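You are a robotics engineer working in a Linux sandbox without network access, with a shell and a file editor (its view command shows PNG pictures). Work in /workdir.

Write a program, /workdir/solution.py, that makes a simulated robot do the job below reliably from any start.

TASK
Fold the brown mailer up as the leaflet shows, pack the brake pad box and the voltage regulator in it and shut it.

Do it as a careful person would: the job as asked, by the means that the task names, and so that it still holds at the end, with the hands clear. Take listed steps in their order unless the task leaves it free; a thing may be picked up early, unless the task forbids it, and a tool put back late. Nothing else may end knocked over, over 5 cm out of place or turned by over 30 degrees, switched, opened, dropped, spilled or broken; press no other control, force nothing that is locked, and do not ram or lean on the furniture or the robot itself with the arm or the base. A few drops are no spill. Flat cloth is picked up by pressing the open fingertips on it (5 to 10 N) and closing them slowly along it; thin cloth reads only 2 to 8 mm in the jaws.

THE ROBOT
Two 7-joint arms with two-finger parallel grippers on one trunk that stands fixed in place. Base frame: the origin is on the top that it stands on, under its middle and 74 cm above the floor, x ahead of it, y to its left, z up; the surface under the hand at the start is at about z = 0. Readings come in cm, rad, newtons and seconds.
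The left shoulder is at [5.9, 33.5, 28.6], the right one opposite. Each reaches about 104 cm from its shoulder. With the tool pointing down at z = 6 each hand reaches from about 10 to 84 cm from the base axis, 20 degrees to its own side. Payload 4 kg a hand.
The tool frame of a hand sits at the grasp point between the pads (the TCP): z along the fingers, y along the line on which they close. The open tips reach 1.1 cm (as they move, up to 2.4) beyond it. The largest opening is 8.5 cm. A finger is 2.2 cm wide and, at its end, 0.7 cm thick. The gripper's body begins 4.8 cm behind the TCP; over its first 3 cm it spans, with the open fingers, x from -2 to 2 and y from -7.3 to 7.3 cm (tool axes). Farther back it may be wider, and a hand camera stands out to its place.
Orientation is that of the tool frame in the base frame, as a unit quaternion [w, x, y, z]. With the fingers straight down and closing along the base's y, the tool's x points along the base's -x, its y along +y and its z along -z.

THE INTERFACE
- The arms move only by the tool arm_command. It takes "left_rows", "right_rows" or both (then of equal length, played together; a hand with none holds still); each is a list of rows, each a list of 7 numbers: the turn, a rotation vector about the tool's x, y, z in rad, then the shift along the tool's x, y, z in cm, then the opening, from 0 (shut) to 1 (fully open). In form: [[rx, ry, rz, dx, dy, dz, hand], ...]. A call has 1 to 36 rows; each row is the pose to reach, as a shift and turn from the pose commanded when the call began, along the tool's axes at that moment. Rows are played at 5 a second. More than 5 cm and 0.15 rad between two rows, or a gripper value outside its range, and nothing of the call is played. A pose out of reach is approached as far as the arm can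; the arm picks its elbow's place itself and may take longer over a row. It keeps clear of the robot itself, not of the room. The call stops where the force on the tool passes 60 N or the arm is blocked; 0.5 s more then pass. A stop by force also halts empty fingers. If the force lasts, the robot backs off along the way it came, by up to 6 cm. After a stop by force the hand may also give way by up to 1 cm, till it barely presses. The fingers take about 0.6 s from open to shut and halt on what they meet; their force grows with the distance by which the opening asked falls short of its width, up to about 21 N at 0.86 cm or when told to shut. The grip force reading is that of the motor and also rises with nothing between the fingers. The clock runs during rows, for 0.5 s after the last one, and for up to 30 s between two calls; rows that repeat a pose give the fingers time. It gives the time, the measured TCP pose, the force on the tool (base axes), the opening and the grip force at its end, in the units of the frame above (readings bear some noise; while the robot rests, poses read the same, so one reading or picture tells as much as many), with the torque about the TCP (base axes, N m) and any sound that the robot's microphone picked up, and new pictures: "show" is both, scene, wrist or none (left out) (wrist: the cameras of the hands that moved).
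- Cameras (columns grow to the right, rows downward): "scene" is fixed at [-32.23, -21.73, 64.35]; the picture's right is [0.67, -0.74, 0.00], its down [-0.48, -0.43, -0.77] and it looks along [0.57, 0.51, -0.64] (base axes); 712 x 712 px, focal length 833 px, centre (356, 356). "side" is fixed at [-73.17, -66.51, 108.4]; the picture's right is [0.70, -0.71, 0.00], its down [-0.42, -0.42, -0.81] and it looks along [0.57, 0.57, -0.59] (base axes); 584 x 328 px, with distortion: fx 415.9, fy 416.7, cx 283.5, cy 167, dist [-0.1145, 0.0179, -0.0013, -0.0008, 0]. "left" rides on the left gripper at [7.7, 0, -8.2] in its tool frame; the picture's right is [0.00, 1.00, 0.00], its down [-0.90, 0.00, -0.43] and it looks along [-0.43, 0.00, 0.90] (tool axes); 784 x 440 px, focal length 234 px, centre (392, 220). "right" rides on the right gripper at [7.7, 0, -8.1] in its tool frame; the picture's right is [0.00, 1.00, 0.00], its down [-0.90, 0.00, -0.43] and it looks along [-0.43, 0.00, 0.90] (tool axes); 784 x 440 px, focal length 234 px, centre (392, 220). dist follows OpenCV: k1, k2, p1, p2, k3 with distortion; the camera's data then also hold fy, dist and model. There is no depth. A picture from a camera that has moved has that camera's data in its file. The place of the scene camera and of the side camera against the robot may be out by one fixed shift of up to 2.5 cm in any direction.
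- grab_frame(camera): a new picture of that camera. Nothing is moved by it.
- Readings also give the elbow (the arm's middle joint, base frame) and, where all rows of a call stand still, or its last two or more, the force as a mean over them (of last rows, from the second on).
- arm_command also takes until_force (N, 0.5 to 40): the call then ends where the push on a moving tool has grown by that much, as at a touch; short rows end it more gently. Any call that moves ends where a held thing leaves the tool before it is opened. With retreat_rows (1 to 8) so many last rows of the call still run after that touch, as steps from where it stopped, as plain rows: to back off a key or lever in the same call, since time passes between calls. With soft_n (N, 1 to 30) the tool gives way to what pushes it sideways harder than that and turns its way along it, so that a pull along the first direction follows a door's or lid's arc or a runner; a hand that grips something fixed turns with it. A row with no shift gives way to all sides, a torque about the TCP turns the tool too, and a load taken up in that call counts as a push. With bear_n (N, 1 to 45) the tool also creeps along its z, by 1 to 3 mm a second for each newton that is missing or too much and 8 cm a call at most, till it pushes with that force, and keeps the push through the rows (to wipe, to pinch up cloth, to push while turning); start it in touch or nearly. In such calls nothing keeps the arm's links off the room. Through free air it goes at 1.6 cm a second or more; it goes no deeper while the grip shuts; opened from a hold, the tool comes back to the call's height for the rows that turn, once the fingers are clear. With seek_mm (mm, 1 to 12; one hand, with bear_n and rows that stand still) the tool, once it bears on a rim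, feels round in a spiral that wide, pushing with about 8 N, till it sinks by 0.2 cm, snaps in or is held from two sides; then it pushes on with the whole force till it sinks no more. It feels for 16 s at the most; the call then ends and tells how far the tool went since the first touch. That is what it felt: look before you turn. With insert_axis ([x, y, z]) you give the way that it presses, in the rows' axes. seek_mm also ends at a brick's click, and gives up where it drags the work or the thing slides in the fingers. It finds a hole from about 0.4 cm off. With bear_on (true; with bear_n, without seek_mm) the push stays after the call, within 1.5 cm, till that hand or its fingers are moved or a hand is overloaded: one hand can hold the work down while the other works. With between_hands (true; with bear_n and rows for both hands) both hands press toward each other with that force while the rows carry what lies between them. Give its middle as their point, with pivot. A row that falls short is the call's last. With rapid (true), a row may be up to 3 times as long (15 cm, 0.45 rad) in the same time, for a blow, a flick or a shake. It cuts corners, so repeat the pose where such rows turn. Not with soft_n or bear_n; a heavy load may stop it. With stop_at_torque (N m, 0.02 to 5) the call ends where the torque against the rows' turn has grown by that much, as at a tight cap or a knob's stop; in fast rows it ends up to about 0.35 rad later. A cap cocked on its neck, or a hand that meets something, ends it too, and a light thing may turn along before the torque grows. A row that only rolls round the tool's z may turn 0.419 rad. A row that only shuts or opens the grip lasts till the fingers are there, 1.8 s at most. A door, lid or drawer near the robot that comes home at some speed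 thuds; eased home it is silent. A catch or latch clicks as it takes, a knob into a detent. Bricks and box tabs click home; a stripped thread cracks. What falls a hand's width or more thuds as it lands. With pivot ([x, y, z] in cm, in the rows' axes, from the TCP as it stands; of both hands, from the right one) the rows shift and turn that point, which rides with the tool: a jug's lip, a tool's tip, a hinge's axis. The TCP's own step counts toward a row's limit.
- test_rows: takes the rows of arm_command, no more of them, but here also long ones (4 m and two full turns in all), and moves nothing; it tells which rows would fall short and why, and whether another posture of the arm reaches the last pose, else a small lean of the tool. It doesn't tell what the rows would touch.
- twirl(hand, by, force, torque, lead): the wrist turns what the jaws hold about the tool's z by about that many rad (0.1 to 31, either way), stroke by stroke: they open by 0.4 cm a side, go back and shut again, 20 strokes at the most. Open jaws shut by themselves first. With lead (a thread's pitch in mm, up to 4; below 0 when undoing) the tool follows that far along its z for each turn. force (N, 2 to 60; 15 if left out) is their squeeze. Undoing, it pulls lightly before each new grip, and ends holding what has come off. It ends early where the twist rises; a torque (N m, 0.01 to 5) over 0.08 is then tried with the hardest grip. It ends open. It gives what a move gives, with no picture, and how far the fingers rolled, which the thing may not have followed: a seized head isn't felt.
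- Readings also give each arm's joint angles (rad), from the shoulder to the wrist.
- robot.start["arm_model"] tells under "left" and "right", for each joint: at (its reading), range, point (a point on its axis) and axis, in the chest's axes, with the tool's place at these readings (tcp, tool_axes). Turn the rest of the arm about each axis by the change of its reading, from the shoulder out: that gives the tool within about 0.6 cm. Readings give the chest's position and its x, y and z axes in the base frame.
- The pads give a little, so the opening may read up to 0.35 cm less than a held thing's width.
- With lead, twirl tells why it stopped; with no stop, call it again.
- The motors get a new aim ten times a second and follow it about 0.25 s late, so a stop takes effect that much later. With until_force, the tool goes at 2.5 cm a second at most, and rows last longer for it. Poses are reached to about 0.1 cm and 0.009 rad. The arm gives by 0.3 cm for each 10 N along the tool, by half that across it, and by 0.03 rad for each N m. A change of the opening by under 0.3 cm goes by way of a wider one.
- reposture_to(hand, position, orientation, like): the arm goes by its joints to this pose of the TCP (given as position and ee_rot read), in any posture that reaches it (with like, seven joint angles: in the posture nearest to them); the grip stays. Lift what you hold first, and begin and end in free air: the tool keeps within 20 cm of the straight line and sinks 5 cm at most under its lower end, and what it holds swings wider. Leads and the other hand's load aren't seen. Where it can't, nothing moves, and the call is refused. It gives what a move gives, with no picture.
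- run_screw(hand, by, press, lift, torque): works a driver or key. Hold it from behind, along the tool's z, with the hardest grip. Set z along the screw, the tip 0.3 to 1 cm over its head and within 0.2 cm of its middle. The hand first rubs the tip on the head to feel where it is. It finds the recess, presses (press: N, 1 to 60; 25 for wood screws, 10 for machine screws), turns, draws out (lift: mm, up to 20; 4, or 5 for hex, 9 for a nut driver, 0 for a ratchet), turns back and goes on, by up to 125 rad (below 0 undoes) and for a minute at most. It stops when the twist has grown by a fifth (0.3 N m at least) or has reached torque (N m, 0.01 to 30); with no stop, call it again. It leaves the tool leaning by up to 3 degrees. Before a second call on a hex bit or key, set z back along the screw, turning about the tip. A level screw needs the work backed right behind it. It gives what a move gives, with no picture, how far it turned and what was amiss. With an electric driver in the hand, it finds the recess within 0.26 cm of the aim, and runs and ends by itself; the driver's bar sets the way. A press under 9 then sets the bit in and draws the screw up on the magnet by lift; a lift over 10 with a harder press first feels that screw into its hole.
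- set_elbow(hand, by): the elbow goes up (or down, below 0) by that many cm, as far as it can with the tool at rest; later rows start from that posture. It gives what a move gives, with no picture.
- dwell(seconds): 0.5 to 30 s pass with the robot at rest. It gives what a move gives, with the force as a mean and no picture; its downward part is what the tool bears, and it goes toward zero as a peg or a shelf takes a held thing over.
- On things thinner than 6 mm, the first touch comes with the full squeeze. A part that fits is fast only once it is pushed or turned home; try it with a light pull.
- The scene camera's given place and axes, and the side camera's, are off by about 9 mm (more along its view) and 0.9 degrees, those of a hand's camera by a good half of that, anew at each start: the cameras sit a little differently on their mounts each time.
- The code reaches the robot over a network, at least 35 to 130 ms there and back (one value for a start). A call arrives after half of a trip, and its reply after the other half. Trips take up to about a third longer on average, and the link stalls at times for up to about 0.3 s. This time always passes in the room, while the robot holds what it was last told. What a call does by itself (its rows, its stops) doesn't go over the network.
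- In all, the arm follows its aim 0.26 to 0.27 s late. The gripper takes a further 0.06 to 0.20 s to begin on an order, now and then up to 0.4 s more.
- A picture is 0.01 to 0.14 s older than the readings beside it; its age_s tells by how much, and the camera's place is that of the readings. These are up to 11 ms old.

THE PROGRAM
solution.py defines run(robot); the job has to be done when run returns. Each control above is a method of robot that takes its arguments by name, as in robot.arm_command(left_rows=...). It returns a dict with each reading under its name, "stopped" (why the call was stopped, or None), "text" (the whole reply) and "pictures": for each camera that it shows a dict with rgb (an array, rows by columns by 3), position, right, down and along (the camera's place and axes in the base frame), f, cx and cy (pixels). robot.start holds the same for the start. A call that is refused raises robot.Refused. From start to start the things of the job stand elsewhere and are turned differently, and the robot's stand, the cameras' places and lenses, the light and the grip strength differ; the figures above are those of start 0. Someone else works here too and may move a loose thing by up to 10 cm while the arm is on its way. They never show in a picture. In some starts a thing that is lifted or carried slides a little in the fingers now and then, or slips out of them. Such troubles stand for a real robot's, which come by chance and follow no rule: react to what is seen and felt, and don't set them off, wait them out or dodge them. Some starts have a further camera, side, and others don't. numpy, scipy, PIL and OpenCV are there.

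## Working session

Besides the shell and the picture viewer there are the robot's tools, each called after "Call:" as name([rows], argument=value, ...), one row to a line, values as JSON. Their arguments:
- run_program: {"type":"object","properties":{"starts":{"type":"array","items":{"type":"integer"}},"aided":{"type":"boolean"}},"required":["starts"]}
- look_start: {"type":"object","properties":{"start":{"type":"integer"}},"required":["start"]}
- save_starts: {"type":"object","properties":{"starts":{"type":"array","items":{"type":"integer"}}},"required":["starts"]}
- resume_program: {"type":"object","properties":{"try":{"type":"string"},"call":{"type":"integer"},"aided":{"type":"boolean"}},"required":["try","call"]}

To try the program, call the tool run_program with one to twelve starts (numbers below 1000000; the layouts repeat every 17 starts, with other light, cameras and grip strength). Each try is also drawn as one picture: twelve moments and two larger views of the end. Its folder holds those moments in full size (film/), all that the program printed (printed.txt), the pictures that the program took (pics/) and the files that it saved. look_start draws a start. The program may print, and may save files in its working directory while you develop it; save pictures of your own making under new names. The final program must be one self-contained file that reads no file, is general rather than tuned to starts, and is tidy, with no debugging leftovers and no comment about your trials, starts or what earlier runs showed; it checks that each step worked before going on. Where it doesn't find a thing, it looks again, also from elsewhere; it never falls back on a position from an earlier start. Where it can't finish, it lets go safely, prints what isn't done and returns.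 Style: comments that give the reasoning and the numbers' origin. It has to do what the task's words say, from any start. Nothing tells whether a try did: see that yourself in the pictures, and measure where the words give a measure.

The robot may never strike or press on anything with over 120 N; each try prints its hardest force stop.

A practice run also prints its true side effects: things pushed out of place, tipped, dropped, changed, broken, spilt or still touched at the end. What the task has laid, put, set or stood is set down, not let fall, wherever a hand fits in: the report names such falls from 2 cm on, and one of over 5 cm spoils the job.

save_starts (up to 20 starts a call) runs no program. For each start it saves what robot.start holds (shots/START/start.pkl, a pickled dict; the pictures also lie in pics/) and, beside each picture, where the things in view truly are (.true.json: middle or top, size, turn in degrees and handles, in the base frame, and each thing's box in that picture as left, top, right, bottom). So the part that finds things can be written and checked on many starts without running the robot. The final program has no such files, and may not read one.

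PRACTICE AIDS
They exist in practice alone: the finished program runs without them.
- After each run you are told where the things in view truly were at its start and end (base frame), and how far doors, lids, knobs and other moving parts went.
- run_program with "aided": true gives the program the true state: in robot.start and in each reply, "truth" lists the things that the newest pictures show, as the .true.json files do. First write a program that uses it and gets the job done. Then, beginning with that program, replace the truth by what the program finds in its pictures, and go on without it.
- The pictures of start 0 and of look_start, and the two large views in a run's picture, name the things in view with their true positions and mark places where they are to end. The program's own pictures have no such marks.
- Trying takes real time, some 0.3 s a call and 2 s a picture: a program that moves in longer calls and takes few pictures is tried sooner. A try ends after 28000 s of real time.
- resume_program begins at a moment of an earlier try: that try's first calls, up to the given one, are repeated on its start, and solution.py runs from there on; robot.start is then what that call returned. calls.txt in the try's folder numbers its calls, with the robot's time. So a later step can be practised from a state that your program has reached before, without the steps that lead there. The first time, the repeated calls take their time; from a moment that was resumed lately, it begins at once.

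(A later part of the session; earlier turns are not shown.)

```bash
cd /workdir/dev; sed -n 268,496p steps.py
```

```text
        bot, hand, inside = self.bot, item.hand, packing_pose(item.side, item.width)
        self.release()
        if item.place is None:
            self.search_item(item)
        if self.packed(item):
            return
        self.slide_to(self.places[item.name])
        if np.linalg.norm(item.place.o - item.spot.o) > 12:
            self.set_aside(item, 9)
        route = self.pick(item, hand, onward, [0])
        seat = self.seat(item, 0)
        bot.move(hand, [self.loads[hand][0], route[0]], 2.5, holding=True)
        self.loads[hand].insert(0, route[0])
        bot.move(hand, [route[1]] * 3, 2.5, holding=True)
        self.look()
        # Between the fingers an item is seen up to 1 cm off, so within that only a change tells of a slip.
        slip = self.seat(item, seat) - seat * (abs(seat) < 1)
        goal = self.box(inside.moved(-slip * EX))
        bot.move(hand, [goal.moved(8 * EZ)] * 3, holding=True)
        bot.move(hand, goal, 0.5, until_force=4, holding=True)
        require(bot.aim[hand].p[2] < goal.p[2] + ITEM_HEIGHT + 0.8, f"the {item.name} does not go in")
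        goal = bot.aim[hand]
        loose = goal.moved(item.side * 0.4 * goal.R[:, 1], item.width + 1.2)
        del self.loads[hand]
        bot.move(hand, [goal.moved(gap=item.width - 0.5), loose, loose, loose, loose.back(9)], 1)
        item.place = Place(*self.box(vec(0.3, item.side * 3.2, 0))[:2], self.box.yaw)
        bot.move(hand, [loose.back(12).moved(2 * EX, OPEN)] * 3)
        self.spot_item(item, hand)
        bot.park(hand)
        require(self.packed(item), f"the {item.name} is not in the mailer")

    def packed(self, item):
        return all(abs(self.box.local(item.place.o)[:2]) < [HALF_X - 1, HALF_Y - 1])

    def seat(self, item, otherwise):
        """How far the held item sits off the middle of the fingers, along its length."""
        view = self.view(item.hand).relative(self.bot.pose(item.hand), item_grip(0))
        score, place = find_item([view], item.matcher, (0, 0), 1)
        return place.x if score > 0.2 and abs(place.y) < 0.6 and abs(place.x) < 3 else otherwise

    # Holding and moving the mailer.

    def approach(self, hand, poses, ranges=()):
        """Go to the first of the poses, which are in the mailer's frame, and see that the mailer is still there."""
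        for _ in range(3):
            before = self.box
            self.bot.travel(hand, before(poses))
            self.look(ranges)
            for other, pose in self.holds.items():
                require(self.box(pose).distance(self.bot.pose(other)) < 2.5, "the mailer has moved under the hand")
            if np.linalg.norm(self.box(poses[0]).p - before(poses[0]).p) < 2.5:
                self.bot.move(hand, self.box(poses[0]))
                return
        raise Trouble("the mailer does not stay in its place")

    def bear(self, hand, pose, force):
        """Come down to the pose and keep pressing there."""
        bot = self.bot
        bot.move(hand, pose.moved(0.4 * EZ), 0.5, until_force=6)
        require(bot.aim[hand].p[2] < pose.p[2] + 1.2, "something is in the way of the hand")
        bot.move(hand, [pose.moved(0.3 * EZ)] * 8, bear_n=force, bear_on=True, insert_axis=(pose.R.T @ -EZ).tolist())
        require(np.linalg.norm(bot.force(hand)) > force / 2, "the hand finds nothing to press on")

    def hold(self, hand, pose, force, later=()):
        if hand not in self.holds or self.holds[hand].distance(pose) > 0:
            self.release()
            self.approach(hand, [pose.moved(8 * EZ), pose, *map(self.box.local, later)])
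            self.holds[hand] = pose
            self.bear(hand, self.box(pose), force)

    def release(self):
        for hand in self.holds:
            self.bot.lift(hand, 2)
            self.bot.park(hand)
        self.holds = {}

    def drag(self, hand, path, force):
        """The pads grip better than the table, so what the hand presses on goes with it."""
        self.bot.move(hand, path, 0.5, 0.03, bear_n=force, insert_axis=(path[0].R.T @ -EZ).tolist())
        self.bot.lift(hand, 2)
        self.bot.park(hand)

    def pinch(self, hand, pose):
        """Shut the fingers on one layer of card."""
        bot = self.bot
        bot.move(hand, [pose.moved(gap=bot.aim[hand].gap), pose.moved(gap=0.8)] + [pose.moved(gap=0)] * 3, 0.8)
        require(bot.pose(hand).gap > 0.4 * CARD, "the fingers have missed the card")

    def let_go(self, hand, gap=4.0, back=3):
        loose = self.bot.aim[hand].moved(gap=gap)
        self.bot.move(hand, [loose, loose, loose, loose.back(back)], 1.5)
        self.bot.park(hand)

    def drag_to(self, goal, pose):
        """Move the mailer, while it has no wall to take it by, with the right hand pressing at `pose`."""
        # The arm's give keeps it some 0.7 cm short of the aim.
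        path = [self.box.towards(goal, t)(pose) for t in np.linspace(0, 1 + 0.7 / goal.distance(self.box), 8)]
        self.approach("right", [pose.moved(8 * EZ), *map(self.box.local, path)])
        self.bear("right", self.box(pose), 12)
        self.drag("right", path[1:], 12)
        self.expect(goal)
        self.look()

    def lay_out(self):
        """Bring the flat blank to where both hands can get at its far end. Gives the hold that suits that place."""
        for _ in range(4):
            _, goal, k = self.site.best_place(self.box, CATCHING, swing=20)
            if goal.distance(self.box) < 0.5:
                return LID_HOLDS[k]
            self.drag_to(goal, LID_HOLDS[k])
        raise Trouble("the blank does not come clear of the leaflet")

    def slide_to(self, goal):
        """Bring the mailer to a place by its front wall, held as near its middle as the right hand reaches."""
        grip = wall_grip(np.clip(28 - max(goal.y, self.box.y), -5.5, -2.3))
        for _ in range(4):
            off = goal.local(self.box.o)
            if -0.6 < off[0] < 1 and abs(off[1]) < 1.2 and abs(self.box.yaw - goal.yaw) < 4:
                return
            self.release()
            self.approach("right", [grip.moved(5 * EZ, 4.5), grip, self.box.local(goal(grip))])
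            self.pinch("right", self.box(grip))
            self.bot.move("right", goal(grip), 1.0, 0.06)
            self.expect(goal)
            self.let_go("right")
            self.look()
        raise Trouble("the mailer does not come to its place")

    # Folding.

    def raise_flap(self, hand, flap, later):
        """Get a finger behind a flat flap. Gives the flap with its place corrected by what the finger felt."""
        def at(*args, **more):
            return self.box(felt.edge(*args, **more))

        def push():
            return bot.force(hand) @ outward

        def catch_edge(force, press):
            """Feel for the table, then for the edge, and push on that. Gives how far the aim lies past it."""
            start = self.box(flap.edge(0, 0.9))
            bot.move(hand, [start.moved(height * EZ) for height in (1.8, 1.1, 0.6)])
            bot.move(hand, start.moved(-0.5 * EZ), 0.1, until_force=3)
            require(bot.aim[hand].p[2] < start.p[2] + 0.9, f"something lies at the edge of the {flap.name}")
            felt.hinge = flap.hinge + (bot.aim[hand].p - start.p) * EZ
            # Pressed lightly on the table, the tip cannot ride up over the edge.
            bot.move(hand, [at(-press, 0.8), at(-press, -1.2)], 0.15, until_force=5)
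            past = (at(0, 0).p - bot.aim[hand].p) @ outward + 0.03 * force
            for _ in range(5):
                bot.move(hand, [at(-press, -past)] * 5, 0.2)
                if push() > force - 1.2:
                    break
                past += GIVE * (force - push())
            error = (bot.pose(hand).p - at(0, 0).p) @ outward
            felt.hinge = felt.hinge + error * flap.out
            return past + error

        def lift_edge(past):
            """A short flap is bent till it stays ajar. A long one is held up while the finger tips under it."""
            top = [at(height, -past) for height in (1.9, 2.7, 3.4)] if short else [at(1.1, -past, roll=20)]
            bot.move(hand, [at(0.3, -past), at(1.1, -past), *top], 0.4 if short else 0.25, 0.07)
            if push() < 3:
                return False
            if short:
                bot.move(hand, [at(1.5, 0.9), at(0.3, 0.9)], 0.4)
            else:
                bot.move(hand, [at(1.5, -past, 70, roll=20, yaw=0), at(1.7, -past, 50, roll=20, yaw=0)], 0.25, 0.07)
            return True

        bot, felt, short = self.bot, replace(flap), flap.length <= WALL
        self.approach(hand, [flap.hover(), flap.edge(0, 0.9), *later])
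        outward = self.box.R @ flap.out
        if flap.length * sin(self.state[flap.name]) > 2:
            bot.move(hand, at(0.4, 0.9), 1.5)
        else:
            variants = ((0, 0.1), (0, 0.15), (2, 0.05), (-1, 0.2), (3, 0), (1, 0.1))
            require(any(lift_edge(catch_edge(flap.push + more, press)) for more, press in variants),
                    f"the edge of the {flap.name} slips off the finger")
        if short:
            bot.move(hand, at(0.05, 0.9, yaw=0))
            rise = [at(height, -0.5, depth=1, yaw=0) for height in (2, 3, 3.8)]
            bot.move(hand, [at(0.05, -0.5, yaw=0)] * 3 + rise, 0.3)
        else:
            bot.move(hand, at(2.2, -0.2, 50, depth=0.7, roll=20, yaw=0), 0.25, 0.07)
        return replace(felt, hinge=vec(*felt.hinge[:2], MID))

    def catch_tuck(self, near, later):
        """Bend up the tuck flap of the flat blank, pinch it, and take the blank by it to the place `near`."""
        bot, hold = self.bot, lifting_hold(20, self.dodge)
        self.hold("right", self.lay_out(), 25, later["right"])
        flap = self.raise_flap("left", TUCK_FLAP, [self.box.local(pose) for pose in later["left"]])
        grip = tuck_from_above(flap, 0, 0, 70)
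        # The outer finger pushes the flap upright and slides down its back, and then the inner one closes.
        bot.move("left", self.box([flap.touch(*a) for a in (
            (42, 4.9, 78), (48, 4.9, 70), (56, 4.8, 64), (72, 4.5, 64), (80, 2.75, 64))]), 0.6)
        closing = [flap.touch(80, 2.75, 64, gap=3), flap.touch(74, 2.75, 68, gap=1)] + [grip] * 4
        bot.move("left", self.box(closing), 0.35)
        require(bot.pose("left").gap > 0.4 * CARD, "the tuck flap did not come up")
        bot.lift("right", 2)
        bot.move("right", [bot.aim["right"].lifted(4), near(hold).moved(2 * EZ)])
        bot.move("left", [self.box.towards(near, t)(grip) for t in np.linspace(0, 1, 12)], 1.0, 0.06, holding=True)
        self.expect(near, {"tuck": 70})
        self.look()
        self.holds = {"right": hold}
        self.bear("right", self.box(hold), 25)

    def catch_tuck_again(self, near, later):
        """The same after the flap has slipped out of the fingers and has sprung half back."""
        def grip():
            back, lid, tuck = np.cumsum([self.state[name] for name in HALF_BENT])
            slope = np.clip(tuck, 70, 95)
            pinched = tuck_from_above(TUCK_FLAP, back, lid, slope)
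            return pinched.moved(3 * (way(tuck) - way(slope)), 5.4), pinched

        if self.box.distance(near) > 3:
            self.drag_to(near, lifting_hold(20, self.dodge))
        self.hold("right", lifting_hold(20, self.dodge), 25, later["right"])
        self.approach("left", [grip()[0].back(6), *grip(), *map(self.box.local, later["left"])], HALF_BENT)
        around, pinched = self.box(grip())
        self.bot.move("left", [around.back(5), around], 0.8)
        self.pinch("left", pinched)

    def back_wall(self):
        """The left hand raises lid and back wall as one plate; the right one holds the floor, then creases the wall."""
        def plate(back, slope, lid=None, pull=0.0):
            return tuck_from_above(TUCK_FLAP, back, lid or back, slope, pull + slid)

        bot, near, far, slid = self.bot, self.places["lifting"], self.places["doubling"], 0
        hold, press = (partial(pose, dodge=self.dodge) for pose in (lifting_hold, presser))
```

```bash
cd /workdir/dev; cat paths.py places.py
```

```text
# ---------------------------------------------------------------------------------------------------------------
# Poses and paths of the hands, in the mailer's frame. They follow from the cut pattern and the fingers' size.
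# A crease springs back by about 40 degrees from a right angle and by about 90 from being doubled over, so
# whatever has to stand upright by itself is folded nearly flat first.

def way(angle):
    """The direction `angle` degrees up from the mailer's x."""
    return vec(cos(angle), 0, sin(angle))


def leaning_hold(x, lean=33, yaw=0):
    """Open fingertips on the flat card. The hand leans toward the robot, which leaves the lid to the other one."""
    return tip_at([x, 0, CARD + FINGER * sin(lean)], turn(EZ, yaw) @ turn(EY, -lean) @ down(-EX), OPEN)


def lifting_hold(lean, dodge):
    """On the floor while the back wall rises. With `dodge` (0 or 1) the hand keeps off the left arm's foot."""
    return leaning_hold(-1 - 2.5 * dodge, lean, 55 * dodge).moved(-3 * dodge * EY)


# The right hand's holds on the flat lid: from behind, or from its own side where the blank lies far to the left.
LID_HOLDS = [leaning_hold(14.5), leaning_hold(12.5, 33, 90).moved(-4 * EY)]
# Holds on the floor, each on the hand's own half, as (pose, N). Two tips far apart also keep the mailer from turning.
FLOOR_HOLD = {"left": (tip_at([2.3, 7.5, CARD], down(-EX), OPEN), 40),
              "right": (tip_at([1.5, -7.5, CARD], down(-EX), OPEN), 30)}
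# Once the left side wall stands, the left hand reaches over it with shut fingers.
INNER_HOLD = (tip_at([-0.2, 4.8, CARD + 0.2], turn(EY, 4) @ turn(EX, -10) @ down(EY), 0), 35)


@dataclass
class Flap:
    """A flap that lies flat on the table. No finger gets under it, so one pushes on its cut edge and lifts it
    by friction. A slope is the fingers' angle to the table, measured from the flap's outward direction."""
    name: str
    hinge: np.ndarray   # the point of the crease at which the finger works
    out: np.ndarray     # from the crease to the edge
    length: float
    camera: np.ndarray  # the side of the hand on which its camera has room
    gap: float
    slope: float
    push: float         # N on the edge; the crease resists with about a third of it
    sense: int = 1      # which corner of the finger leads
    detour: float = 0   # how far to the left of the edge the hand comes down

    def way(self, angle):
        return cos(angle) * self.out + sin(angle) * EZ

    def touch(self, angle, r, slope, depth=0.0, roll=0, yaw=0, gap=None):
        """The outer pad, or the side of the shut fingers, on the flap `r` from its crease, the tip `depth` beyond."""
        gap, axis = self.gap if gap is None else gap, np.cross(self.out, EZ)
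        point = self.hinge + r * self.way(angle) + MID * self.way(angle - 90) - depth * self.way(max(angle, slope))
        Q = turn(axis, slope - 90) @ turn(EZ, self.sense * yaw) @ turn(self.out, self.sense * roll)
        aside = -self.sense * (FINGER if gap else 0.7) * axis
        return tip_at(point + aside, Q @ down(self.camera), gap, Q @ ((gap / 2 or -FINGER) * self.out + aside))

    def edge(self, height, beyond, slope=None, depth=0.0, roll=0, yaw=8):
        """At the edge when that is `height` up. The finger is yawed so that one corner bites."""
        return self.touch(np.degrees(height / self.length), self.length + beyond, slope or self.slope, depth, roll, yaw)

    def hover(self):
        return self.edge(0, 0.9).moved(vec(0, self.detour, 8))


TUCK_FLAP = Flap("tuck", vec(HALF_X + WALL + LID, 0, MID), EX, TUCK, -EY, gap=5, slope=84, push=9)
FRONT_FLAP = Flap("front wall", vec(-HALF_X, -2.2, MID), -EX, WALL, -EX, gap=0, slope=89, push=11, detour=-6)
SIDE_FLAPS = {hand: Flap(f"{hand} outer wall", vec(2.5, side * HALF_Y, MID), side * EY, SIDE_FLAP, -side * EY,
                         gap=0, slope=90, push=8.5, sense=side) for hand, side in SIDE.items()}


def tuck_from_above(flap, back, lid, slope, pull=0.0):
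    """Pinching the middle of the tuck flap, with back wall, lid and tuck flap at these angles to the table."""
    crease = flap.hinge - (WALL + LID) * EX + WALL * way(back) + (LID + pull) * way(lid)
    return tip_at(crease + 2.75 * way(slope), turn(EY, 90 - slope) @ down(flap.camera), 0)


def presser(back, dodge):
    """Shut tips on the outside of the back wall near its top, leaning away from the hand that holds the lid."""
    clear, roll = MID + FINGER * abs(cos(back - 66)), 21 * dodge
    R = turn(EX, roll) @ turn(EY, 24) @ down(EX)
    return tip_at(vec(HALF_X, -2, MID + 0.7 * sin(roll)) + 5.4 * way(back) + clear * way(back - 90), R, 0)


def front_sweep(flap):
    """Pushes the front wall over till it lies on the floor."""
    return [flap.touch(a, WALL - 0.1, np.interp(a, (60, 150), (86, 64)), 1.0) for a in range(40, 181, 10)]


# Doubles a small flap over onto its wall, as (inner tip, outer tip, place along the wall), from the crease.
SQUEEZE = [(3.0, 3.0, 0.4), (2.6, -1.5, 0.4), (2.6, -1.5, -0.8), (2.4, -0.5, -2), (2.0, -0.3, -3.3), (1.0, -0.2, -3.5)]


def ear_paths(side, end, rest, steep=False):
    """Sweep an ear inward from its angle `rest`, squeeze it onto its wall, and leave. `end`: back 1, front -1.
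    The hand comes low from the side, or `steep` where that would bring its wrist too near its shoulder."""
    slope = 78 if steep else 30
    out, inward = side * EY, -end * EX
    R = turn(side * EX, slope - 90) @ down(-out)
    hinge = vec(end * (HALF_X + MID), side * EAR_Y, 1.8)
    thick = FINGER * sin(slope)

    def from_side(a, y, roll=0):
        return tip_at(hinge + a * inward + y * out, turn(R[:, 2], side * end * roll) @ R, 0)

    def from_above(angle):
        point = hinge + turn(EZ, side * end * angle) @ (3.9 * out - thick * inward)
        return tip_at(point, turn(EZ, side * end * (max(angle, -25) - 90)) @ R, 0)

    def jaws(a, b, y):
        return tip_at(hinge + (a + b) / 2 * inward + (y + thick) * out + thick * EZ * np.clip(-y, 0, 1), R, a - b)

    if steep:
        first = from_above(rest - 20)
        sweep = [first.moved(6 * EZ), first] + [from_above(a) for a in range(-20, 81, 20)]
    else:
        first = from_side(4.67 * sin(rest) - 2.1, 2.6, 45)
        sweep = [first.back(4), first] + [from_side(*a) for a in ((-1.2, 3.5, 20), (0.6, 3.6), (2, 3), (3, 2))]
    squeeze = [jaws(*a) for a in SQUEEZE + 4 * [(0.4, 0.4, -3.5)]]
    leave = [jaws(*a) for a in 4 * [(1.1, -0.3, -3.5)] + [(2.6, 0.1, -2.8), (3, 0.1, -0.5), (3, 0, 2)]]
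    return sweep, squeeze, leave + [leave[-1].back(6)]


def astride(side, inner, outer, shut=False):
    """The fingertips at (y, z) inside and outside a side wall; if `shut`, both at the inner point."""
    a, b = (vec(1, side * y, z) for y, z in (inner, outer))
    tilt = np.degrees(np.arctan2(inner[1] - outer[1], outer[0] - inner[0]))
    R = turn(EY, 4 * (side > 0)) @ turn(side * EX, -tilt) @ down(-EX)
    return tip_at(a, R, 0) if shut else tip_at((a + b) / 2, R, np.linalg.norm(a - b))


# The outer finger backs the outer wall (y = 8.8) while the inner one wraps the rest round its top (z = 6.3).
ROLL = [((7.7, 10.3), (11.9, 6.8)), ((6.1, 9.4), (10.3, 5.9)), ((5.1, 8), (9.3, 5)), ((4.8, 6.8), (9.1, 4.8)),
        ((5, 4.9), (9.05, 3.8)), ((5.4, 3), (9.1, 2.3)), ((6, 1.7), (9.1, 1.3)), ((6.8, 1.3), (9.1, 1.2))]
# The same for a wall that has been rolled and has sprung half open.
ROLL_AGAIN = [((9.8, 10.4), (15.2, 4)), ((7.2, 10), (12, 4.4)), ((5.1, 8.5), (9.3, 5))] + ROLL[3:]


def rising_path(flap):
    """Pushes a side flap upright, while the hand spins a quarter turn so that it can open across the wall."""
    side, path = flap.sense, []
    for angle, depth, spin in ((15, 1.4, 0), (35, 1.6, 0), (50, 1.6, 0), (60, 1.6, 0), (70, 1.8, 30), (80, 1.8, 60),
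                               (90, 1.8, 90)):
        a = flap.touch(angle, SIDE_FLAP - 0.1, 50, depth)
        path.append(Pose(a.p - spin / 90 * 1.5 * EX, turn(a.R[:, 2], side * spin) @ a.R, 0))
    return path + [astride(side, *a, shut=True) for a in ROLL[:2]]


def wall_grip(y):
    """Pinching the standing front wall, to slide the mailer by it."""
    return tip_at([-HALF_X, y, 3.5], down(-EY), 0)


def item_grip(gap, flip=0, lean=0):
    """Across an item's width, in its own frame, with the tips 0.6 cm over the table."""
    R = turn(EZ, flip) @ turn(EY, lean) @ down(-EX)
    return tip_at([0, 0, 0.6 + 0.5 * abs(sin(lean))], R, 4.5).moved(gap=gap)


def packing_pose(side, width):
    """Sets an item on one half of the floor. The gripper is nearly as wide as the mailer, so it leans to the middle.
    The items lie just a leaning finger apart, as the lid's wings come down 6.5 cm from the middle."""
    grip, tilt = item_grip(0), turn(side * EX, 21)
    inner_edge = vec(0.3, 0.7 if side > 0 else -1.3, CARD + 0.05)
    return Pose(inner_edge + tilt @ (grip.p + side * width / 2 * EY), tilt @ grip.R, 0)


def lid_point(lid, u, back=88):
    """The point `u` up the lid; the angles are those to the table."""
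    return vec(HALF_X, 0, MID) + WALL * way(back) + u * way(lid)


def tuck_from_side(side, lid=80, tuck=0, back=88, gap=0):
    """Pinching the tuck flap by its side edge; `tuck` is its angle to the lid."""
    along = way(lid + tuck)
    R = np.column_stack([along, np.cross(-side * EY, along), -side * EY])
    return tip_at(lid_point(lid, LID, back) + 4.0 * along + side * 4.4 * EY, R, 0).moved(gap=gap)


def wing_paths(side, lid=80):
    """Sweep, squeeze and leave a wing of the lid, like an ear."""
    out, up = side * EY, way(lid)
    R = np.column_stack([up, np.cross(-out, up), -out])

    def jaws(a, b, y):
        return tip_at(lid_point(lid, 5.8) + (a + b) / 2 * way(lid + 90) + (WING_Y + y) * out, R, a - b)

    sweep = [jaws(a, a, y) for a, y in ((-1.8, 8), (-1.8, 4.2), (0.6, 4.1), (2, 3.5), (3, 2.2))]
    squeeze = [jaws(*a) for a in SQUEEZE + 4 * [(0.3, 0.3, -3.5)]]
    leave = [jaws(*a) for a in 4 * [(1.1, -0.3, -3.5)] + [(4.5, -0.4, -3.0), (5.6, -0.4, -0.5), (5.6, -0.4, 3)]]
    return sweep, squeeze, leave


def lid_work(side):
    """The poses in which a hand folds its wing and holds the tuck flap. The left one also bends the flap."""
    angles = [(80, 0), (100, 45), (120, 92)] if side > 0 else [(80, 0)]
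    return sum(wing_paths(side), []) + [tuck_from_side(side, *a) for a in angles]


def fork(lid, a, angle, gap, clear=0.0):
    """The rear fingertip on the lid, `a` from the tuck's crease; the front one `angle` below the lid's plane."""
    rear = lid_point(lid, LID - a, 91) + (MID + clear) * way(lid - 90)
    return tip_at(rear + gap / 2 * way(lid + angle), turn(EY, 180 - lid - angle) @ down(-EY), gap)


# One hand shuts the lid: its rear finger drives the lid while its front finger keeps the tuck flap bent. Once
# the flap's end is behind the front wall, near 155 degrees, the front finger rises over that wall.
FORK_WIDE = fork(122, 5.5, 37, OPEN, 0.9)
LID_TOP = fork(180, 1.8, 0, 0)
CLOSING = ([fork(lid, 5.8, 43, 5.85) for lid in (124, 130, 140, 147, 151, 155)]
           + [fork(159, 5.8, 36, 5.85), fork(163, 5.8, 25, 6.1), fork(167, 5.8, 14, 7), fork(172, 5.8, 5, 7.8),
              fork(179, 5.8, -4, 7.8), fork(179, 5.8, -4, 7.8, 2.5)]
           + [LID_TOP.moved(height * EZ) for height in (3, 3, 0.3)])
# Meanwhile the other hand's fingers stand behind the back wall, or the mailer would slide away.
PROP = [tip_at([HALF_X + MID + FINGER + x, y, z], turn(EZ, -12) @ turn(EX, -50) @ down(-EX), 0)
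        for x, y, z in ((1.8, 12, 7), (1.8, 0.5, 3), (0, 0.5, 3))]


# ---------------------------------------------------------------------------------------------------------------
# Choosing where on the table to work.

Choice = namedtuple("Choice", "cost place index")


@dataclass
class Stage:
    """A part of the job that is done at one place: the outlines that lie on the table, and the hands' widest poses."""
    outlines: list
    left: list = ()
    right: list = ()
    drawback: float = 0  # against another way of doing it, in cm of detour


def lying(*raised):
    """The outlines of the panels but for those with one of these words in their names."""
    return [panel.corners for name, panel in PANELS.items() if not any(word in name for word in raised)]


def oblong(start, end, half_width):
    return np.array([(start, -half_width, 0), (end, -half_width, 0), (end, half_width, 0), (start, half_width, 0)])


CATCHING = [Stage(lying(), [TUCK_FLAP.edge(0, 3)], [hold, hold.lifted()], 4 * k) for k, hold in enumerate(LID_HOLDS)]
ITEM = oblong(-4.3, 4.3, 2.4)
BACK_UP = lying("tuck", "lid", "wing", "back")
# The strip in which the fingers work on the side flaps, with their own width beyond each end.
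FLAP_STRIP = oblong(0.5, 4.5, HALF_Y + SIDE_FLAP + 2 * FINGER)
BOX = [oblong(-HALF_X - CARD, HALF_X + CARD, HALF_Y + CARD)]
FRONT = Stage(BACK_UP, [FLOOR_HOLD["left"][0]],
              [FRONT_FLAP.edge(0, 1, yaw=0), FRONT_FLAP.hover().lifted(), wall_grip(-5.5).lifted()])
SHUTTING = Stage(BOX, lid_work(1)[::4],
                 [tuck_from_side(-1, 62, gap=5.5).back(8), tuck_from_side(-1).back(8),
                  *lid_work(-1)[::4], FORK_WIDE.lifted(), *CLOSING[5::9]])


def lifting_stage(dodge):
    return Stage(lying("tuck"), [tuck_from_above(TUCK_FLAP, *a) for a in ((0, 0, 70), (74, 74, 100))],
                 [lifting_hold(20, dodge)])


def doubling_stage(dodge):
    """While no hand holds its floor, the blank creeps up to 3.5 cm toward the robot."""
    return Stage(BACK_UP + [outline - 3.5 * EX for outline in BACK_UP],
                 [tuck_from_above(TUCK_FLAP, *a, 104 - 10 * dodge) for a in ((132, 132), (162, 111))],
                 [lifting_hold(33, dodge), presser(128, dodge), presser(184, dodge)], 16 * dodge)


def side_stage(hand, poses):
    work = {hand: poses, OTHER[hand]: [FLOOR_HOLD[OTHER[hand]][0]]}
    return Stage(lying("tuck", "lid", "wing", "back", "front"), work["left"] + [INNER_HOLD[0]],
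                 work["right"] + [wall_grip(-5.5).lifted()])


def ear_stage(hand, steep=False):
    back, front = ear_paths(SIDE[hand], 1, -29), ear_paths(SIDE[hand], -1, -29, steep)
    return side_stage(hand, back[0][:3] + front[0][:3] + front[2][-1:])


def rolling_stage(hand):
    flap = SIDE_FLAPS[hand]
    return side_stage(hand, [flap.edge(0, 1), flap.edge(2, 0, 50, roll=20, yaw=0), *rising_path(flap)[::3],
                             *(astride(SIDE[hand], *a) for a in ROLL[3::4])])


def packing_stage(hand, side, width):
    pose = packing_pose(side, width)
    return Stage(BOX, **{hand: [pose, pose.moved(14 * EZ)]}, drawback=25 * (hand == "left"))


def waiting_stage(hands):
    """An item lies there with room for the open fingers on both sides."""
    return Stage([oblong(-5, 5, 3.3)], **{hand: [item_grip(OPEN), item_grip(OPEN).lifted(14)] for hand in hands})


def shortfall(margin, needed, wanted):
    """What a lack of margin costs, in cm of detour."""
    return 20 * np.maximum(0, needed - margin) + 4 * np.maximum(0, wanted - margin)


class Site:
    """The surroundings: a map of what lies on the table, and the room that the hands have above it."""
    CELL, VOXEL = 0.25, 2.0
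    CORNER = vec(-16, -60, 0)

    def __init__(self, views, stands, own, arms):
        """`own` has the outlines of the job's own things, which don't count as clutter."""
        self.arms = arms
        xs, ys = (self.CORNER[0], 74), (self.CORNER[1], 100)
        self.taken = clutter(views, grid(xs, ys, self.CELL, CARD))
        self.taken = self.taken * (1 - self.paint(own, 1.5))
        # The floor is grey too, so the table is trusted no farther to the left than things are seen to lie on it.
        self.beyond = oblong(*xs, 20) + (np.vstack(own)[:, 1].max() + 21) * EY
        points = np.stack([grid(xs, ys, self.VOXEL, z) for z in np.arange(0, 60, self.VOXEL)], 2)
        # The robot stops its hands about 2 cm short of its own body.
        self.room = np.min([np.linalg.norm(points - ball[:3], axis=-1) - ball[3] - 2 for ball in TRUNK], 0)
        for stand in stands:
            # A stand-up card is 42 cm wide, 19 deep and 27 high, and leans back by 28 degrees.
            x, y, z = np.moveaxis(stand.local(points), -1, 0)
            self.room = np.minimum(self.room, np.max([z * sin(28) - (x - 1) * cos(28), abs(y) - 22, z - 27], 0))
            self.taken = np.maximum(self.taken, self.paint([stand(oblong(0, 20, 21))], 0.5))

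    def paint(self, outlines, border=0, about=None):
        """The outlines, widened by `border`, as a map of the table or of so many cells `about` the origin."""
        image = np.zeros((2 * about + 1,) * 2 if about else self.taken.shape, np.float32)
        for outline in outlines:
            cells = outline / self.CELL + (about or -self.CORNER / self.CELL)
            cells = [np.int32(np.round(cells[:, 1::-1]))]
            cv2.fillPoly(image, cells, 1)
            cv2.polylines(image, cells, True, 1, int(2 * border / self.CELL))
        return image

    def clearance(self, poses, shifts=np.zeros((1, 3))):
        """The least room, for each of the shifts, between a hand at these poses and what stands around."""
        balls = np.vstack([hand_balls(pose) for pose in poses])
        cells = (balls[:, :3] + shifts[:, None] - self.CORNER) / self.VOXEL
        return (ndimage.map_coordinates(self.room, cells.T, order=1, mode="nearest").T - balls[:, 3]).min(1)

    def item_spot(self, wish, hands, beside, track=(), span=12, swing=0):
        """The best place for an item. Clutter would be under the fingers; a flap on its track would only nudge it."""
        taken = 3 * (self.taken + self.paint([*beside, self.beyond], 1)) + 0.3 * self.paint(track)
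        return self.best_place(wish, [waiting_stage(hands)], taken + 0.2 * self.paint(track, 2), span, swing)

    def best_place(self, wish, stages, taken=None, span=30, swing=70):
        """The place nearest to `wish`, within `span` cm sideways and `swing` degrees, where one of the stages lies
        on bare table, within reach and with room for the hands. Gives it with its cost and that stage's index."""
        moves = grid((max(-span, round(5 - wish.x)), 52 - wish.x), (-span, span + 1), 1, 0).reshape(-1, 3)
        spots, taken = wish.o + moves, self.taken if taken is None else taken
        best = Choice(np.inf, wish, 0)
        for (index, stage), angle in product(enumerate(stages), sorted(range(-swing, swing + 1, 5), key=abs)):
            turned = Place(0, 0, wish.yaw + angle)
            shape = sum(self.paint(turned(stage.outlines), border, 120) for border in (0, 0.75))
            covered = sample(mean_under(taken, shape), (spots - self.CORNER)[:, 1::-1] / self.CELL) * self.CELL ** 2
            # In cm of detour, moving at all counts 16, a degree 0.4, and a square cm of clutter 5, or twice that
            # if it lies under the outline itself.
            cost = np.linalg.norm(moves, axis=1) + 16 * (moves.any(1) | (angle != 0)) + 0.4 * abs(angle)
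            cost += 5 * covered + stage.drawback
            for hand in HANDS:
                cost += 2 * shortfall(self.arms[hand].reach(turned(getattr(stage, hand)), spots), 0.7, 1.5)
            hopeful = cost < min(best.cost, cost.min() + 60)
            if hopeful.any():
                room = self.clearance(turned([*stage.left, *stage.right]), spots[hopeful])
                cost = cost[hopeful] + shortfall(room, 0, 1.5)
                if cost.min() < best.cost:
                    best = Choice(cost.min(), Place(*spots[hopeful][cost.argmin(), :2], turned.yaw), index)
        return best
```

```bash
cd /workdir/dev; cat mock.py; cat t10.py; cat x3.py; cat ed.py; cat B
```

```text
"""Offline dry run: python3 mock.py RUN : IK room and clearances."""
__name__='x'; exec(open('/workdir/dev/t6.py').read()); import inspect
def hand(g):
    S=[]; t=tip_length(g)
    def seg(n,a,b,r,k):
        for p in np.linspace(a,b,k): S.append((n,p[0],p[1],-p[2],r))
    for s in (1,-1):
        for x in (-.7,.7):
            seg('finger',(x,s*(g/2+.4),-t+.4),(x,s*(g/2+.8),-t+3.4),.42,5)
            seg('link',(x,s*(g/2+2.3),-t+4),(x,s*(5.4+.13*g),6+.13*g),.85,5)
            seg('link',(1.7*x,s*(g/2+.8),-t+4.8),(1.7*x,s*1.3,7.5),.75,4)
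            seg('link',(x,s*(5.4+.13*g),6+.13*g),(x,s*3.2,8),.85,3)
        seg('vision',(5,s*3,15.4),(6.7,s*3.1,15.4),1.5,2); seg('vision',(5,s,15.4),(6.7,s,15.4),1.5,2)
        seg('block',(-4.3,s*.9,8.6),(-4.3,s*.9,11.4),1.15,3)
    seg('camera',(8.6,0,9.4),(8.6,0,9.4),1.9,1); seg('camera',(4,0,11.5),(7,0,10.3),.9,3)
    seg('body',(0,0,11),(0,0,27),3.9,7)
    return [s[0] for s in S],np.array([s[1:] for s in S])
class Mock:
    class Refused(Exception): pass
    def __init__(s,n,stands=()):
        s.start=pickle.load(open(f'/workdir/shots/{n}/start.pkl','rb')); s.stands=stands; st=s.start
        s.arm={h:Arm(st['arm_model'][h],st['chest position']) for h in ('left','right')}
        s.q={h:np.array(st[h+'_joint angles']) for h in s.arm}; s.p={}; s.t=0; s.calls=0
        for h in s.arm:
            w,x,y,z=st[h+'_ee_rot']; s.p[h]=Pose(st[h+'_position'],Rot.from_quat([x,y,z,w]).as_matrix(),8.5)
        F=[('mastfoot',(0,0,z),5.5) for z in (3,6,9)]+[('bracket',(x,0,14),3.5) for x in (-8,-4,0,3.5)]+[('mast',p,2.6) for p in np.linspace((-3,0,16),(-17,0,75),20)]
        F+=[('base',(6,y,z),4.7) for y in (33.3,-33.3) for z in range(2,30,3)]
        s.fn=[f[0] for f in F]; s.F=np.array([[*f[1],f[2]] for f in F]); s.worst={}; s.held={}
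    def body(s,h):
        n,S=hand(s.p[h].gap); S[:,:3]=S[:,:3]@s.p[h].R.T+s.p[h].p
        P=s.arm[h].forward(s.q[h][None])[2][0]
        A=np.c_[np.linspace(P[5],P[3],8),np.full(8,4.8)]
        return n+['forearm']*8,np.vstack([S,A])
    def note(s,k,d,lim,txt=''):
        if d<lim and d<s.worst.get(k,(99,))[0]: s.worst[k]=(d,txt)
    def check(s,moved):
        B={h:s.body(h) for h in s.arm}
        (a,A),(b,C)=B['left'],B['right']
        D=cdist(A[:,:3],C[:,:3])-A[:,3:]-C[:,3]; i,j=np.unravel_index(D.argmin(),D.shape); s.note('hands',D[i,j],1.5,a[i]+'/'+b[j])
        for h in moved:
            n,A=B[h]; k=np.array([x!='finger' for x in n]); at=str(s.p[h].p.round())
            z=np.where(k,A[:,2]-A[:,3],9); s.note(h+' table',z.min(),1.3,n[z.argmin()]+at)
            for S in s.stands:
                x,y,z=S.local(A[:,:3]).T; d=np.max([z*.469-(x-.5)*.883,abs(y)-21,z-27],0)-A[:,3]; s.note(h+' stand',d.min(),.5,n[d.argmin()]+at)
            d=66-A[:,0]-A[:,3]; s.note(h+' wall',d.min(),1,n[d.argmin()]+at)
            D=cdist(A[:,:3],s.F[:,:3])-A[:,3:]-s.F[:,3]; i,j=np.unravel_index(D.argmin(),D.shape); s.note(h+' robot',D[i,j],2,n[i]+'/'+s.fn[j]+at)
    def reply(s,stopped=None):
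        s.calls+=1
        if s.worst:
            st=[f'{f.function}:{f.lineno}' for f in inspect.stack() if f.filename in('steps.py','core.py') and f.function not in('move','move_both','shift','play')]
            print(s.calls,'<'.join(st[:3]),'|','; '.join(f'{k} {v[0]:.2f} {v[1]}' for k,v in s.worst.items())); s.worst={}
        r=dict(s.start,stopped=stopped,time=round(s.t,1),text='')
        for h in s.arm:
            x,y,z,w=Rot.from_matrix(s.p[h].R).as_quat()
            r.update({h+'_position':s.p[h].p.tolist(),h+'_ee_rot':[w,x,y,z],h+'_gripper_width':max(s.held.get(h,.27),s.p[h].gap),h+'_joint angles':s.q[h].tolist(),h+'_ft_force':[0,0,0]})
        return r
    def arm_command(s,left_rows=None,right_rows=None,until_force=None,bear_n=None,**o):
        rows={h:r for h,r in (('left',left_rows),('right',right_rows)) if r}; a=dict(s.p); n=len(next(iter(rows.values())))
        for i in range(n):
            for h,R in rows.items():
                r=R[i]; p=s.p[h]=Pose(a[h].p+a[h].R@r[3:6],a[h].R@Rot.from_rotvec(r[:3]).as_matrix(),r[6]*8.5)
                q,miss=s.arm[h].solve(s.q[h][None],p.p,p.R,4); s.q[h]=q[0]; L=s.arm[h].limits
                s.note(h+' IK',(np.minimum(q[0]-L[:,0],L[:,1]-q[0])*[1,1,1,3,1,1,1]).min()-20*miss[0],.12,str(q[0].round(1))+str(p.p.round()))
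            s.check(rows); s.t+=.2
        s.t+=.7
        return s.reply()
    def reposture_to(s,hand,position,orientation,like):
        w,x,y,z=orientation; s.p[hand]=Pose(position,Rot.from_quat([x,y,z,w]).as_matrix(),s.p[hand].gap); s.q[hand]=np.array(like); s.check([hand]); s.t+=5
        return s.reply()
    def grab_frame(s,camera): return s.reply()
    def dwell(s,seconds): return s.reply()

f=sorted(glob.glob(f'/workdir/runs/{sys.argv[1]}/survey*.pkl'))[-1]; n,J=job(f)
m=Mock(n%17,J.stands); J.bot.io=m; J.bot.now=m.reply()
print(F(J.box),{k:F(v) for k,v in J.places.items()},*[F(i.place)+J.fetching_hand(i)[0]+F(i.spot)+i.hand[0] for i in J.items])
def require(*a): pass
Job.view=Job.look=lambda *a:None
def spot(self,item,hand): m.held={hand:item.width}
Job.spot_item=spot; Job.seat=lambda *a:0
for h in HANDS: J.bot.park(h)
for name,step,_ in J.steps()[1:]:
    print('--',name); m.held={}; step()
print('calls',m.calls,'time',round(m.t))
__name__='x'; exec(open('/workdir/dev/t6.py').read())
s,J=job(glob.glob(f'/workdir/runs/{sys.argv[1]}/survey*.pkl')[0]); S=J.site
def show(n,P,g):
    cov=(S.paint(P(g.outlines),.75)*S.taken).sum()/16
    print(n,F(P),'cov %.1f'%cov,*[h[0]+' '+' '.join('%.0f/%.1f'%(J.bot.arm[h].reach([p])[0],S.clearance([p])[0]) for p in P(getattr(g,h))) for h in HANDS],sep=' | ')
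G={'lifting':lifting_stage(J.dodge),'doubling':doubling_stage(J.dodge),'front':FRONT,'right ears':ear_stage('right'),'left ears':ear_stage('left'),'left wall':rolling_stage('left'),'right wall':rolling_stage('right'),'shutting':SHUTTING}
for i in J.items: G[i.name]=packing_stage(i.hand,i.side,i.width)
for n,g in G.items(): show(n,J.places[n],g)
for a in sys.argv[2:]:
    n,*p=a.split(','); show(n,Place(*map(float,p)),G[n])
TRIES=3
FAULT=[]
def _plan(self,_f=Job.plan):
    _f(self); b=self.box
    if abs(b.yaw-26)<1.5 and b.x<12: FAULT.append('wide')
    if abs(b.yaw+23)<1.5: FAULT.extend(['draw','drop'])
    log('FAULT',FAULT)
Job.plan=_plan
def _close(self,_f=Job.close_lid):
    keep=CLOSING[:]
    if 'wide' in FAULT:
        FAULT.remove('wide'); CLOSING[:8]=[fork(lid,5.8,30,7.5) for lid in (124,130,140,147)]+[fork(151,5.8,26,7.6),fork(155,5.8,22,7.6),fork(159,5.8,18,7.6),fork(163,5.8,14,7.6)]
    if 'drop' in FAULT:
        FAULT.remove('drop'); self.bot.move("left", self.box([tuck_from_side(1, 80 + 42 * t, 90 * t, 90) for t in np.linspace(0, 1, 12)]), 1)
        self.state.update({"back wall": 90, "lid": 32, "tuck": 90}); raise Trouble('injected')
    try: _f(self)
    finally: CLOSING[:]=keep
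Job.close_lid=_close
def _clear(self,poses,*a,_f=Site.clearance):
    if 'draw' in FAULT and len(poses)==1 and any(w.startswith('pack') for w in where()): FAULT.remove('draw'); return [0]
    return _f(self,poses,*a)
Site.clearance=_clear
def sub(f,*pairs):
    f='/workdir/dev/'+f+'.py'; s=open(f).read()
    for a,b in zip(pairs[::2],pairs[1::2]):
        assert s.count(a)==1,(s.count(a),a)
        s=s.replace(a,b)
    open(f,'w').write(s)
def swap(f,start,end,new):
    f='/workdir/dev/'+f+'.py'; s=open(f).read(); a=s.index(start); b=s.index(end,a+1) if end else len(s)
    open(f,'w').write(s[:a]+new+s[b:])
#!/usr/bin/env python3
# B [o] [from=RUN:CALL] [upto=text] : build ../solution.py with the development hooks
import sys,glob,base64,py_compile
d='/workdir/dev/'; s=''.join(open(d+f+'.py').read() for f in ('core','sight','paths','places','steps','dbg'))
for a in sys.argv[1:]:
    if a=='o': s+='OVERRIDE=True\n'
    elif a.startswith('upto='): s+=f'UPTO={a[5:]!r}\n'
    elif a.startswith('from='):
        r,c=a[5:].split(':'); s+=f"FROM={base64.b64encode(__import__('zlib').compress(open(f'/workdir/runs/{r}/step{int(c):04d}.pkl','rb').read()))!r}\n"
    else: s+=open(d+a).read()
open('/workdir/solution.py','w').write(s); py_compile.compile('/workdir/solution.py',doraise=True)
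```

```bash
cd /workdir/dev; mkdir -p bak61 && cp core.py sight.py paths.py places.py steps.py bak61/; cat t6.py; cat t17.py; cat t18.py; python3 t17.py | tail -40; for r in 061_start50 061_start49; do python3 t10.py $r; done
```

```text
exec(open('/workdir/dev/vt.py').read())
import types
F=lambda P:f'({P.x:.0f} {P.y:.0f} {P.yaw:.0f})'
def job(f):
    d,V=rd(f); s=int(f.split('start')[1].split('/')[0])
    J=Job(types.SimpleNamespace(start=pickle.load(open(f'/workdir/shots/{s%17}/start.pkl','rb'))))
    J.state=dict.fromkeys(CREASES,0.); J.state.update({k:d['truth'][k] for k in('x','y','yaw')}); lf=find_stand(V[1:],J.box.y)[1]
    if 'errors' in d:
        for v,e in zip(V,d['errors']): v.camera.error=e
    else:
        cams=[V[0].camera,V[1].camera,V[-1].camera]
        for k,v in enumerate(V): v.camera=cams[0 if k==0 else 2 if k>=len(V)-2 else 1]
        fit_outline(V,J.state,{'x':.1,'y':.1,'yaw':.2},cams)
    for i in J.items: q=d['things'][i.name]; i.place=Place(*q['centre'][:2],q['yaw'])
    J.stands=[lf,Place(32.75,{0:-47,4:-47,2:-22}.get(s%17,-52)+1,0)]; J.site=Site(V,J.stands,J.box(lying())+[i.place(ITEM) for i in J.items],J.bot.arm)
    pp=J.site.item_spot; J.costs=[]
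    def p2(*a): o=pp(*a); J.costs.append('%.0f'%o[0]); return o
    J.site.item_spot=p2
    J.plan(); return s,J
if __name__=='__main__':
  for f in sorted(sum([glob.glob(f'/workdir/runs/{r}/survey*.pkl') for r in sys.argv[1:]],[])):
    s,J=job(f); _,c,k=J.site.best_place(J.box,CATCHING,swing=20)
    print(s,F(J.box),F(c),k,'|',*dict.fromkeys(map(F,J.places.values())),J.dodge,*[F(i.place)+J.fetching_hand(i)[0]+F(i.spot)+i.hand[0] for i in J.items],*J.costs)
import glob,re,sys,pickle,numpy as np
n=0
for d in sorted(glob.glob('/workdir/runs/0[56]*_start*')):
    fs=sorted(glob.glob(d+'/survey*.pkl'))
    if not fs: continue
    n+=1; s=int(d.split('start')[1])
    import json
    T={}
    for f in glob.glob(f'/workdir/shots/{s%17}/pics/*.true.json'):
        j=json.load(open(f)); j=j if isinstance(j,list) else j.get('things',j)
        T.update({t['name']:t for t in j})
    last={k[:5]:np.array(T[k]['centre']) for k in('brake pad box','voltage regulator','mailer leaflet') if k in T}; out=[]
    for l in open(d+'/log.txt'):
        for m in re.finditer(r'(brake|volta|maile) \[([^\]]*)\] (\S+)',l):
            c=np.array(m[2].split(),float); k=m[1]; w=l.split()[:2]
            if k in last and np.linalg.norm(c-last[k])>1.5 and (k=='maile' or (c[2]<1.0 and last[k][2]<1.0 and not w[1].startswith(('set_down','pack','drag')))): out.append(f'{k} {w[0]} {w[1].split(":")[0]} {(c-last[k])[:2].round(1)}')
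            last[k]=c
    if out: print(d[14:],'; '.join(out))
print(n)
exec(open('/workdir/dev/vt.py').read())
for r in sys.argv[1:]:
  for D in sorted(glob.glob(f'/workdir/runs/{r}')):
    ref=None; out=[]; last=0; prev=0
    for f in sorted(glob.glob(D+'/survey*.pkl')+glob.glob(D+'/look*.pkl'),key=lambda f:f[-8:]):
        d=pickle.load(open(f,'rb')); S=[s for s in d['views'] if s['picture']['f']>400]
        if not S: continue
        s=S[-1]; c=Camera(1,1); vars(c).update(s['cam']); p=dict(s['picture'],rgb=cv2.imdecode(s['picture']['rgb'],1)); v=View(p,c,s['balls'])
        if ref is None:
            m=re.search(r'stands \((\S+) (\S+) (\S+)\)',open(D+'/log.txt').read()); P=Place(*map(float,m.groups()))
            g=grid((1,29),(-20,20),.2,0); pts=P(g[...,:1]*vec(sin(28),0,cos(28))+g[...,1:2]*EY)
        im=v.plan(v.light,pts); ok=v.plan(v.open,pts)>.99; im=np.float32((cv2.GaussianBlur(im,(0,0),1)-cv2.GaussianBlur(im,(0,0),4))*ndimage.binary_erosion(ok,iterations=6))
        if ref is None: ref=im; continue
        C=cv2.matchTemplate(np.pad(im,30),ref,cv2.TM_CCORR); k=np.array(np.unravel_index(C.argmax(),C.shape))-30; q=C.max()/np.sqrt((im**2).sum()*(ref**2).sum()+1e-9)
        if q>.25 and np.abs(k-last).max()>=3: out.append(f'{prev}-{f[-7:-4]} {(k*.2).round(1)}'); last=k
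        if q>.25: prev=f[-7:-4]
    print(D[14:],*out,flush=True)
050_start12 maile 181 travel [-1.2  4.5]
050_start17 volta 35 pick [-6.8 -1.9]; maile 65 travel [-2.7 -4.1]
050_start25 maile 384 travel [ 0.4 -1.6]
052_start15 volta 301 pick [-3.1  9. ]; maile 329 travel [1.1 3.3]
052_start18 brake 307 pick [ 3.1 -5.9]
052_start25 brake 24 pick [-1.4  5.1]; maile 328 travel [ 0.5 -2.5]
052_start28 volta 259 catch_edge [7.6 1. ]; maile 312 pack [ 0.5 -1.8]
053_start0 volta 37 pick [-6.3 -2.4]
053_start2 brake 30 pick [6.7 6.4]
053_start28 maile 348 travel [ 0.4 -1.5]
053_start4 brake 292 pick [ 9.1 -2.2]
057_start20 brake 341 pick [-5.   3.8]
057_start30 brake 317 pick [ 6.8 -5.2]
057_start31 volta 42 pick [ 4.3 -3.4]
057_start32 maile 217 travel [0.6 2.3]
057_start33 maile 110 travel [1.8 0. ]
059_start33 maile 293 travel [ 0.9 -3.1]
059_start34 volta 42 pick [-5.3  1.7]; maile 373 travel [ 0.3 -1.5]
059_start42 maile 385 travel [ 0.6 -2.1]
060_start33 maile 354 travel [ 0.9 -3.2]
060_start42 brake 357 pick [4.6 3.7]; maile 405 travel [ 0.6 -2.3]
060_start44 volta 307 catch_edge [8.4 0.3]
061_start49 maile 381 travel [0.7 2.8]
061_start50 maile 372 travel [ 1.  -3.8]
061_start51 brake 29 pick [-3.5 -3.7]
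061_start54 volta 294 catch_edge [-4.2 -2.9]
061_start59 volta 42 pick [4.2 3. ]
78
lifting | (11 18 0) | cov 0.0 | l 18/2.4 5/6.4 | r 20/1.9
doubling | (28 18 0) | cov 0.0 | l 1/6.5 1/7.1 | r 20/2.9 11/1.2 13/1.5
front | (28 18 0) | cov 0.0 | l 2/7.3 | r 20/6.3 20/8.6 18/14.0
right ears | (28 18 0) | cov 0.0 | l 2/7.3 1/8.2 | r 9/1.2 10/1.8 7/3.1 -8/2.1 -5/4.8 -4/6.6 -4/6.4 18/14.0
left ears | (29 16 5) | cov 0.0 | l 16/1.2 15/0.1 13/2.4 4/0.4 2/0.6 4/2.4 8/5.5 1/7.9 | r 20/7.3 19/15.8
left wall | (29 16 5) | cov 0.0 | l 1/6.7 18/3.0 9/6.3 6/9.7 2/5.0 1/7.8 3/8.8 1/7.9 | r 20/7.3 19/15.8
right wall | (29 16 5) | cov 0.0 | l 2/7.1 1/7.9 | r 14/6.9 17/-0.4 6/5.2 8/8.4 9/12.2 15/9.9 20/8.3 19/15.8
shutting | (24 19 0) | cov 0.0 | l 20/4.9 15/9.4 13/7.6 13/7.5 13/7.4 13/8.7 8/-0.1 | r 8/1.8 4/6.1 7/1.8 4/6.4 7/4.5 8/5.7 8/5.7 5/6.0 8/9.5 19/3.1 17/8.3
brake pad box | (24 19 0) | cov 0.0 | l  | r 20/10.1 20/8.1
voltage regulator | (24 19 0) | cov 0.0 | l  | r 9/6.2 7/4.6
lifting | (11 18 0) | cov 0.0 | l 18/1.8 5/6.4 | r 20/1.9
doubling | (28 18 0) | cov 0.0 | l 1/6.5 1/7.1 | r 20/2.9 11/0.5 13/0.8
front | (28 18 0) | cov 0.0 | l 2/7.4 | r 20/6.3 20/8.6 18/14.0
right ears | (27 16 -5) | cov 0.0 | l 2/7.5 1/8.5 | r 4/3.1 5/1.6 2/3.7 -12/-1.9 -8/1.2 -7/2.6 -9/1.5 20/14.4
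left ears | (27 16 -5) | cov 0.0 | l 19/1.6 17/-0.4 15/2.0 7/2.3 5/1.4 7/3.8 11/7.7 1/8.5 | r 20/8.9 20/14.4
left wall | (27 16 -5) | cov 0.0 | l 2/6.0 20/2.7 12/5.3 9/9.1 5/5.9 3/7.7 3/9.1 1/8.5 | r 20/8.9 20/14.4
right wall | (30 22 -5) | cov 0.0 | l 3/5.1 3/6.0 | r 16/5.7 12/2.1 2/5.4 6/8.7 9/11.9 18/9.3 20/7.6 13/10.2
shutting | (24 19 0) | cov 0.0 | l 20/6.4 15/9.4 13/8.3 13/8.0 13/7.9 13/8.7 8/-0.1 | r 8/1.8 3/6.1 7/1.8 4/6.4 7/4.5 8/5.7 8/5.7 5/6.0 8/9.5 19/3.1 17/8.3
brake pad box | (24 19 0) | cov 0.0 | l  | r 20/10.1 20/8.1
voltage regulator | (24 19 0) | cov 0.0 | l  | r 9/6.2 7/4.6
```

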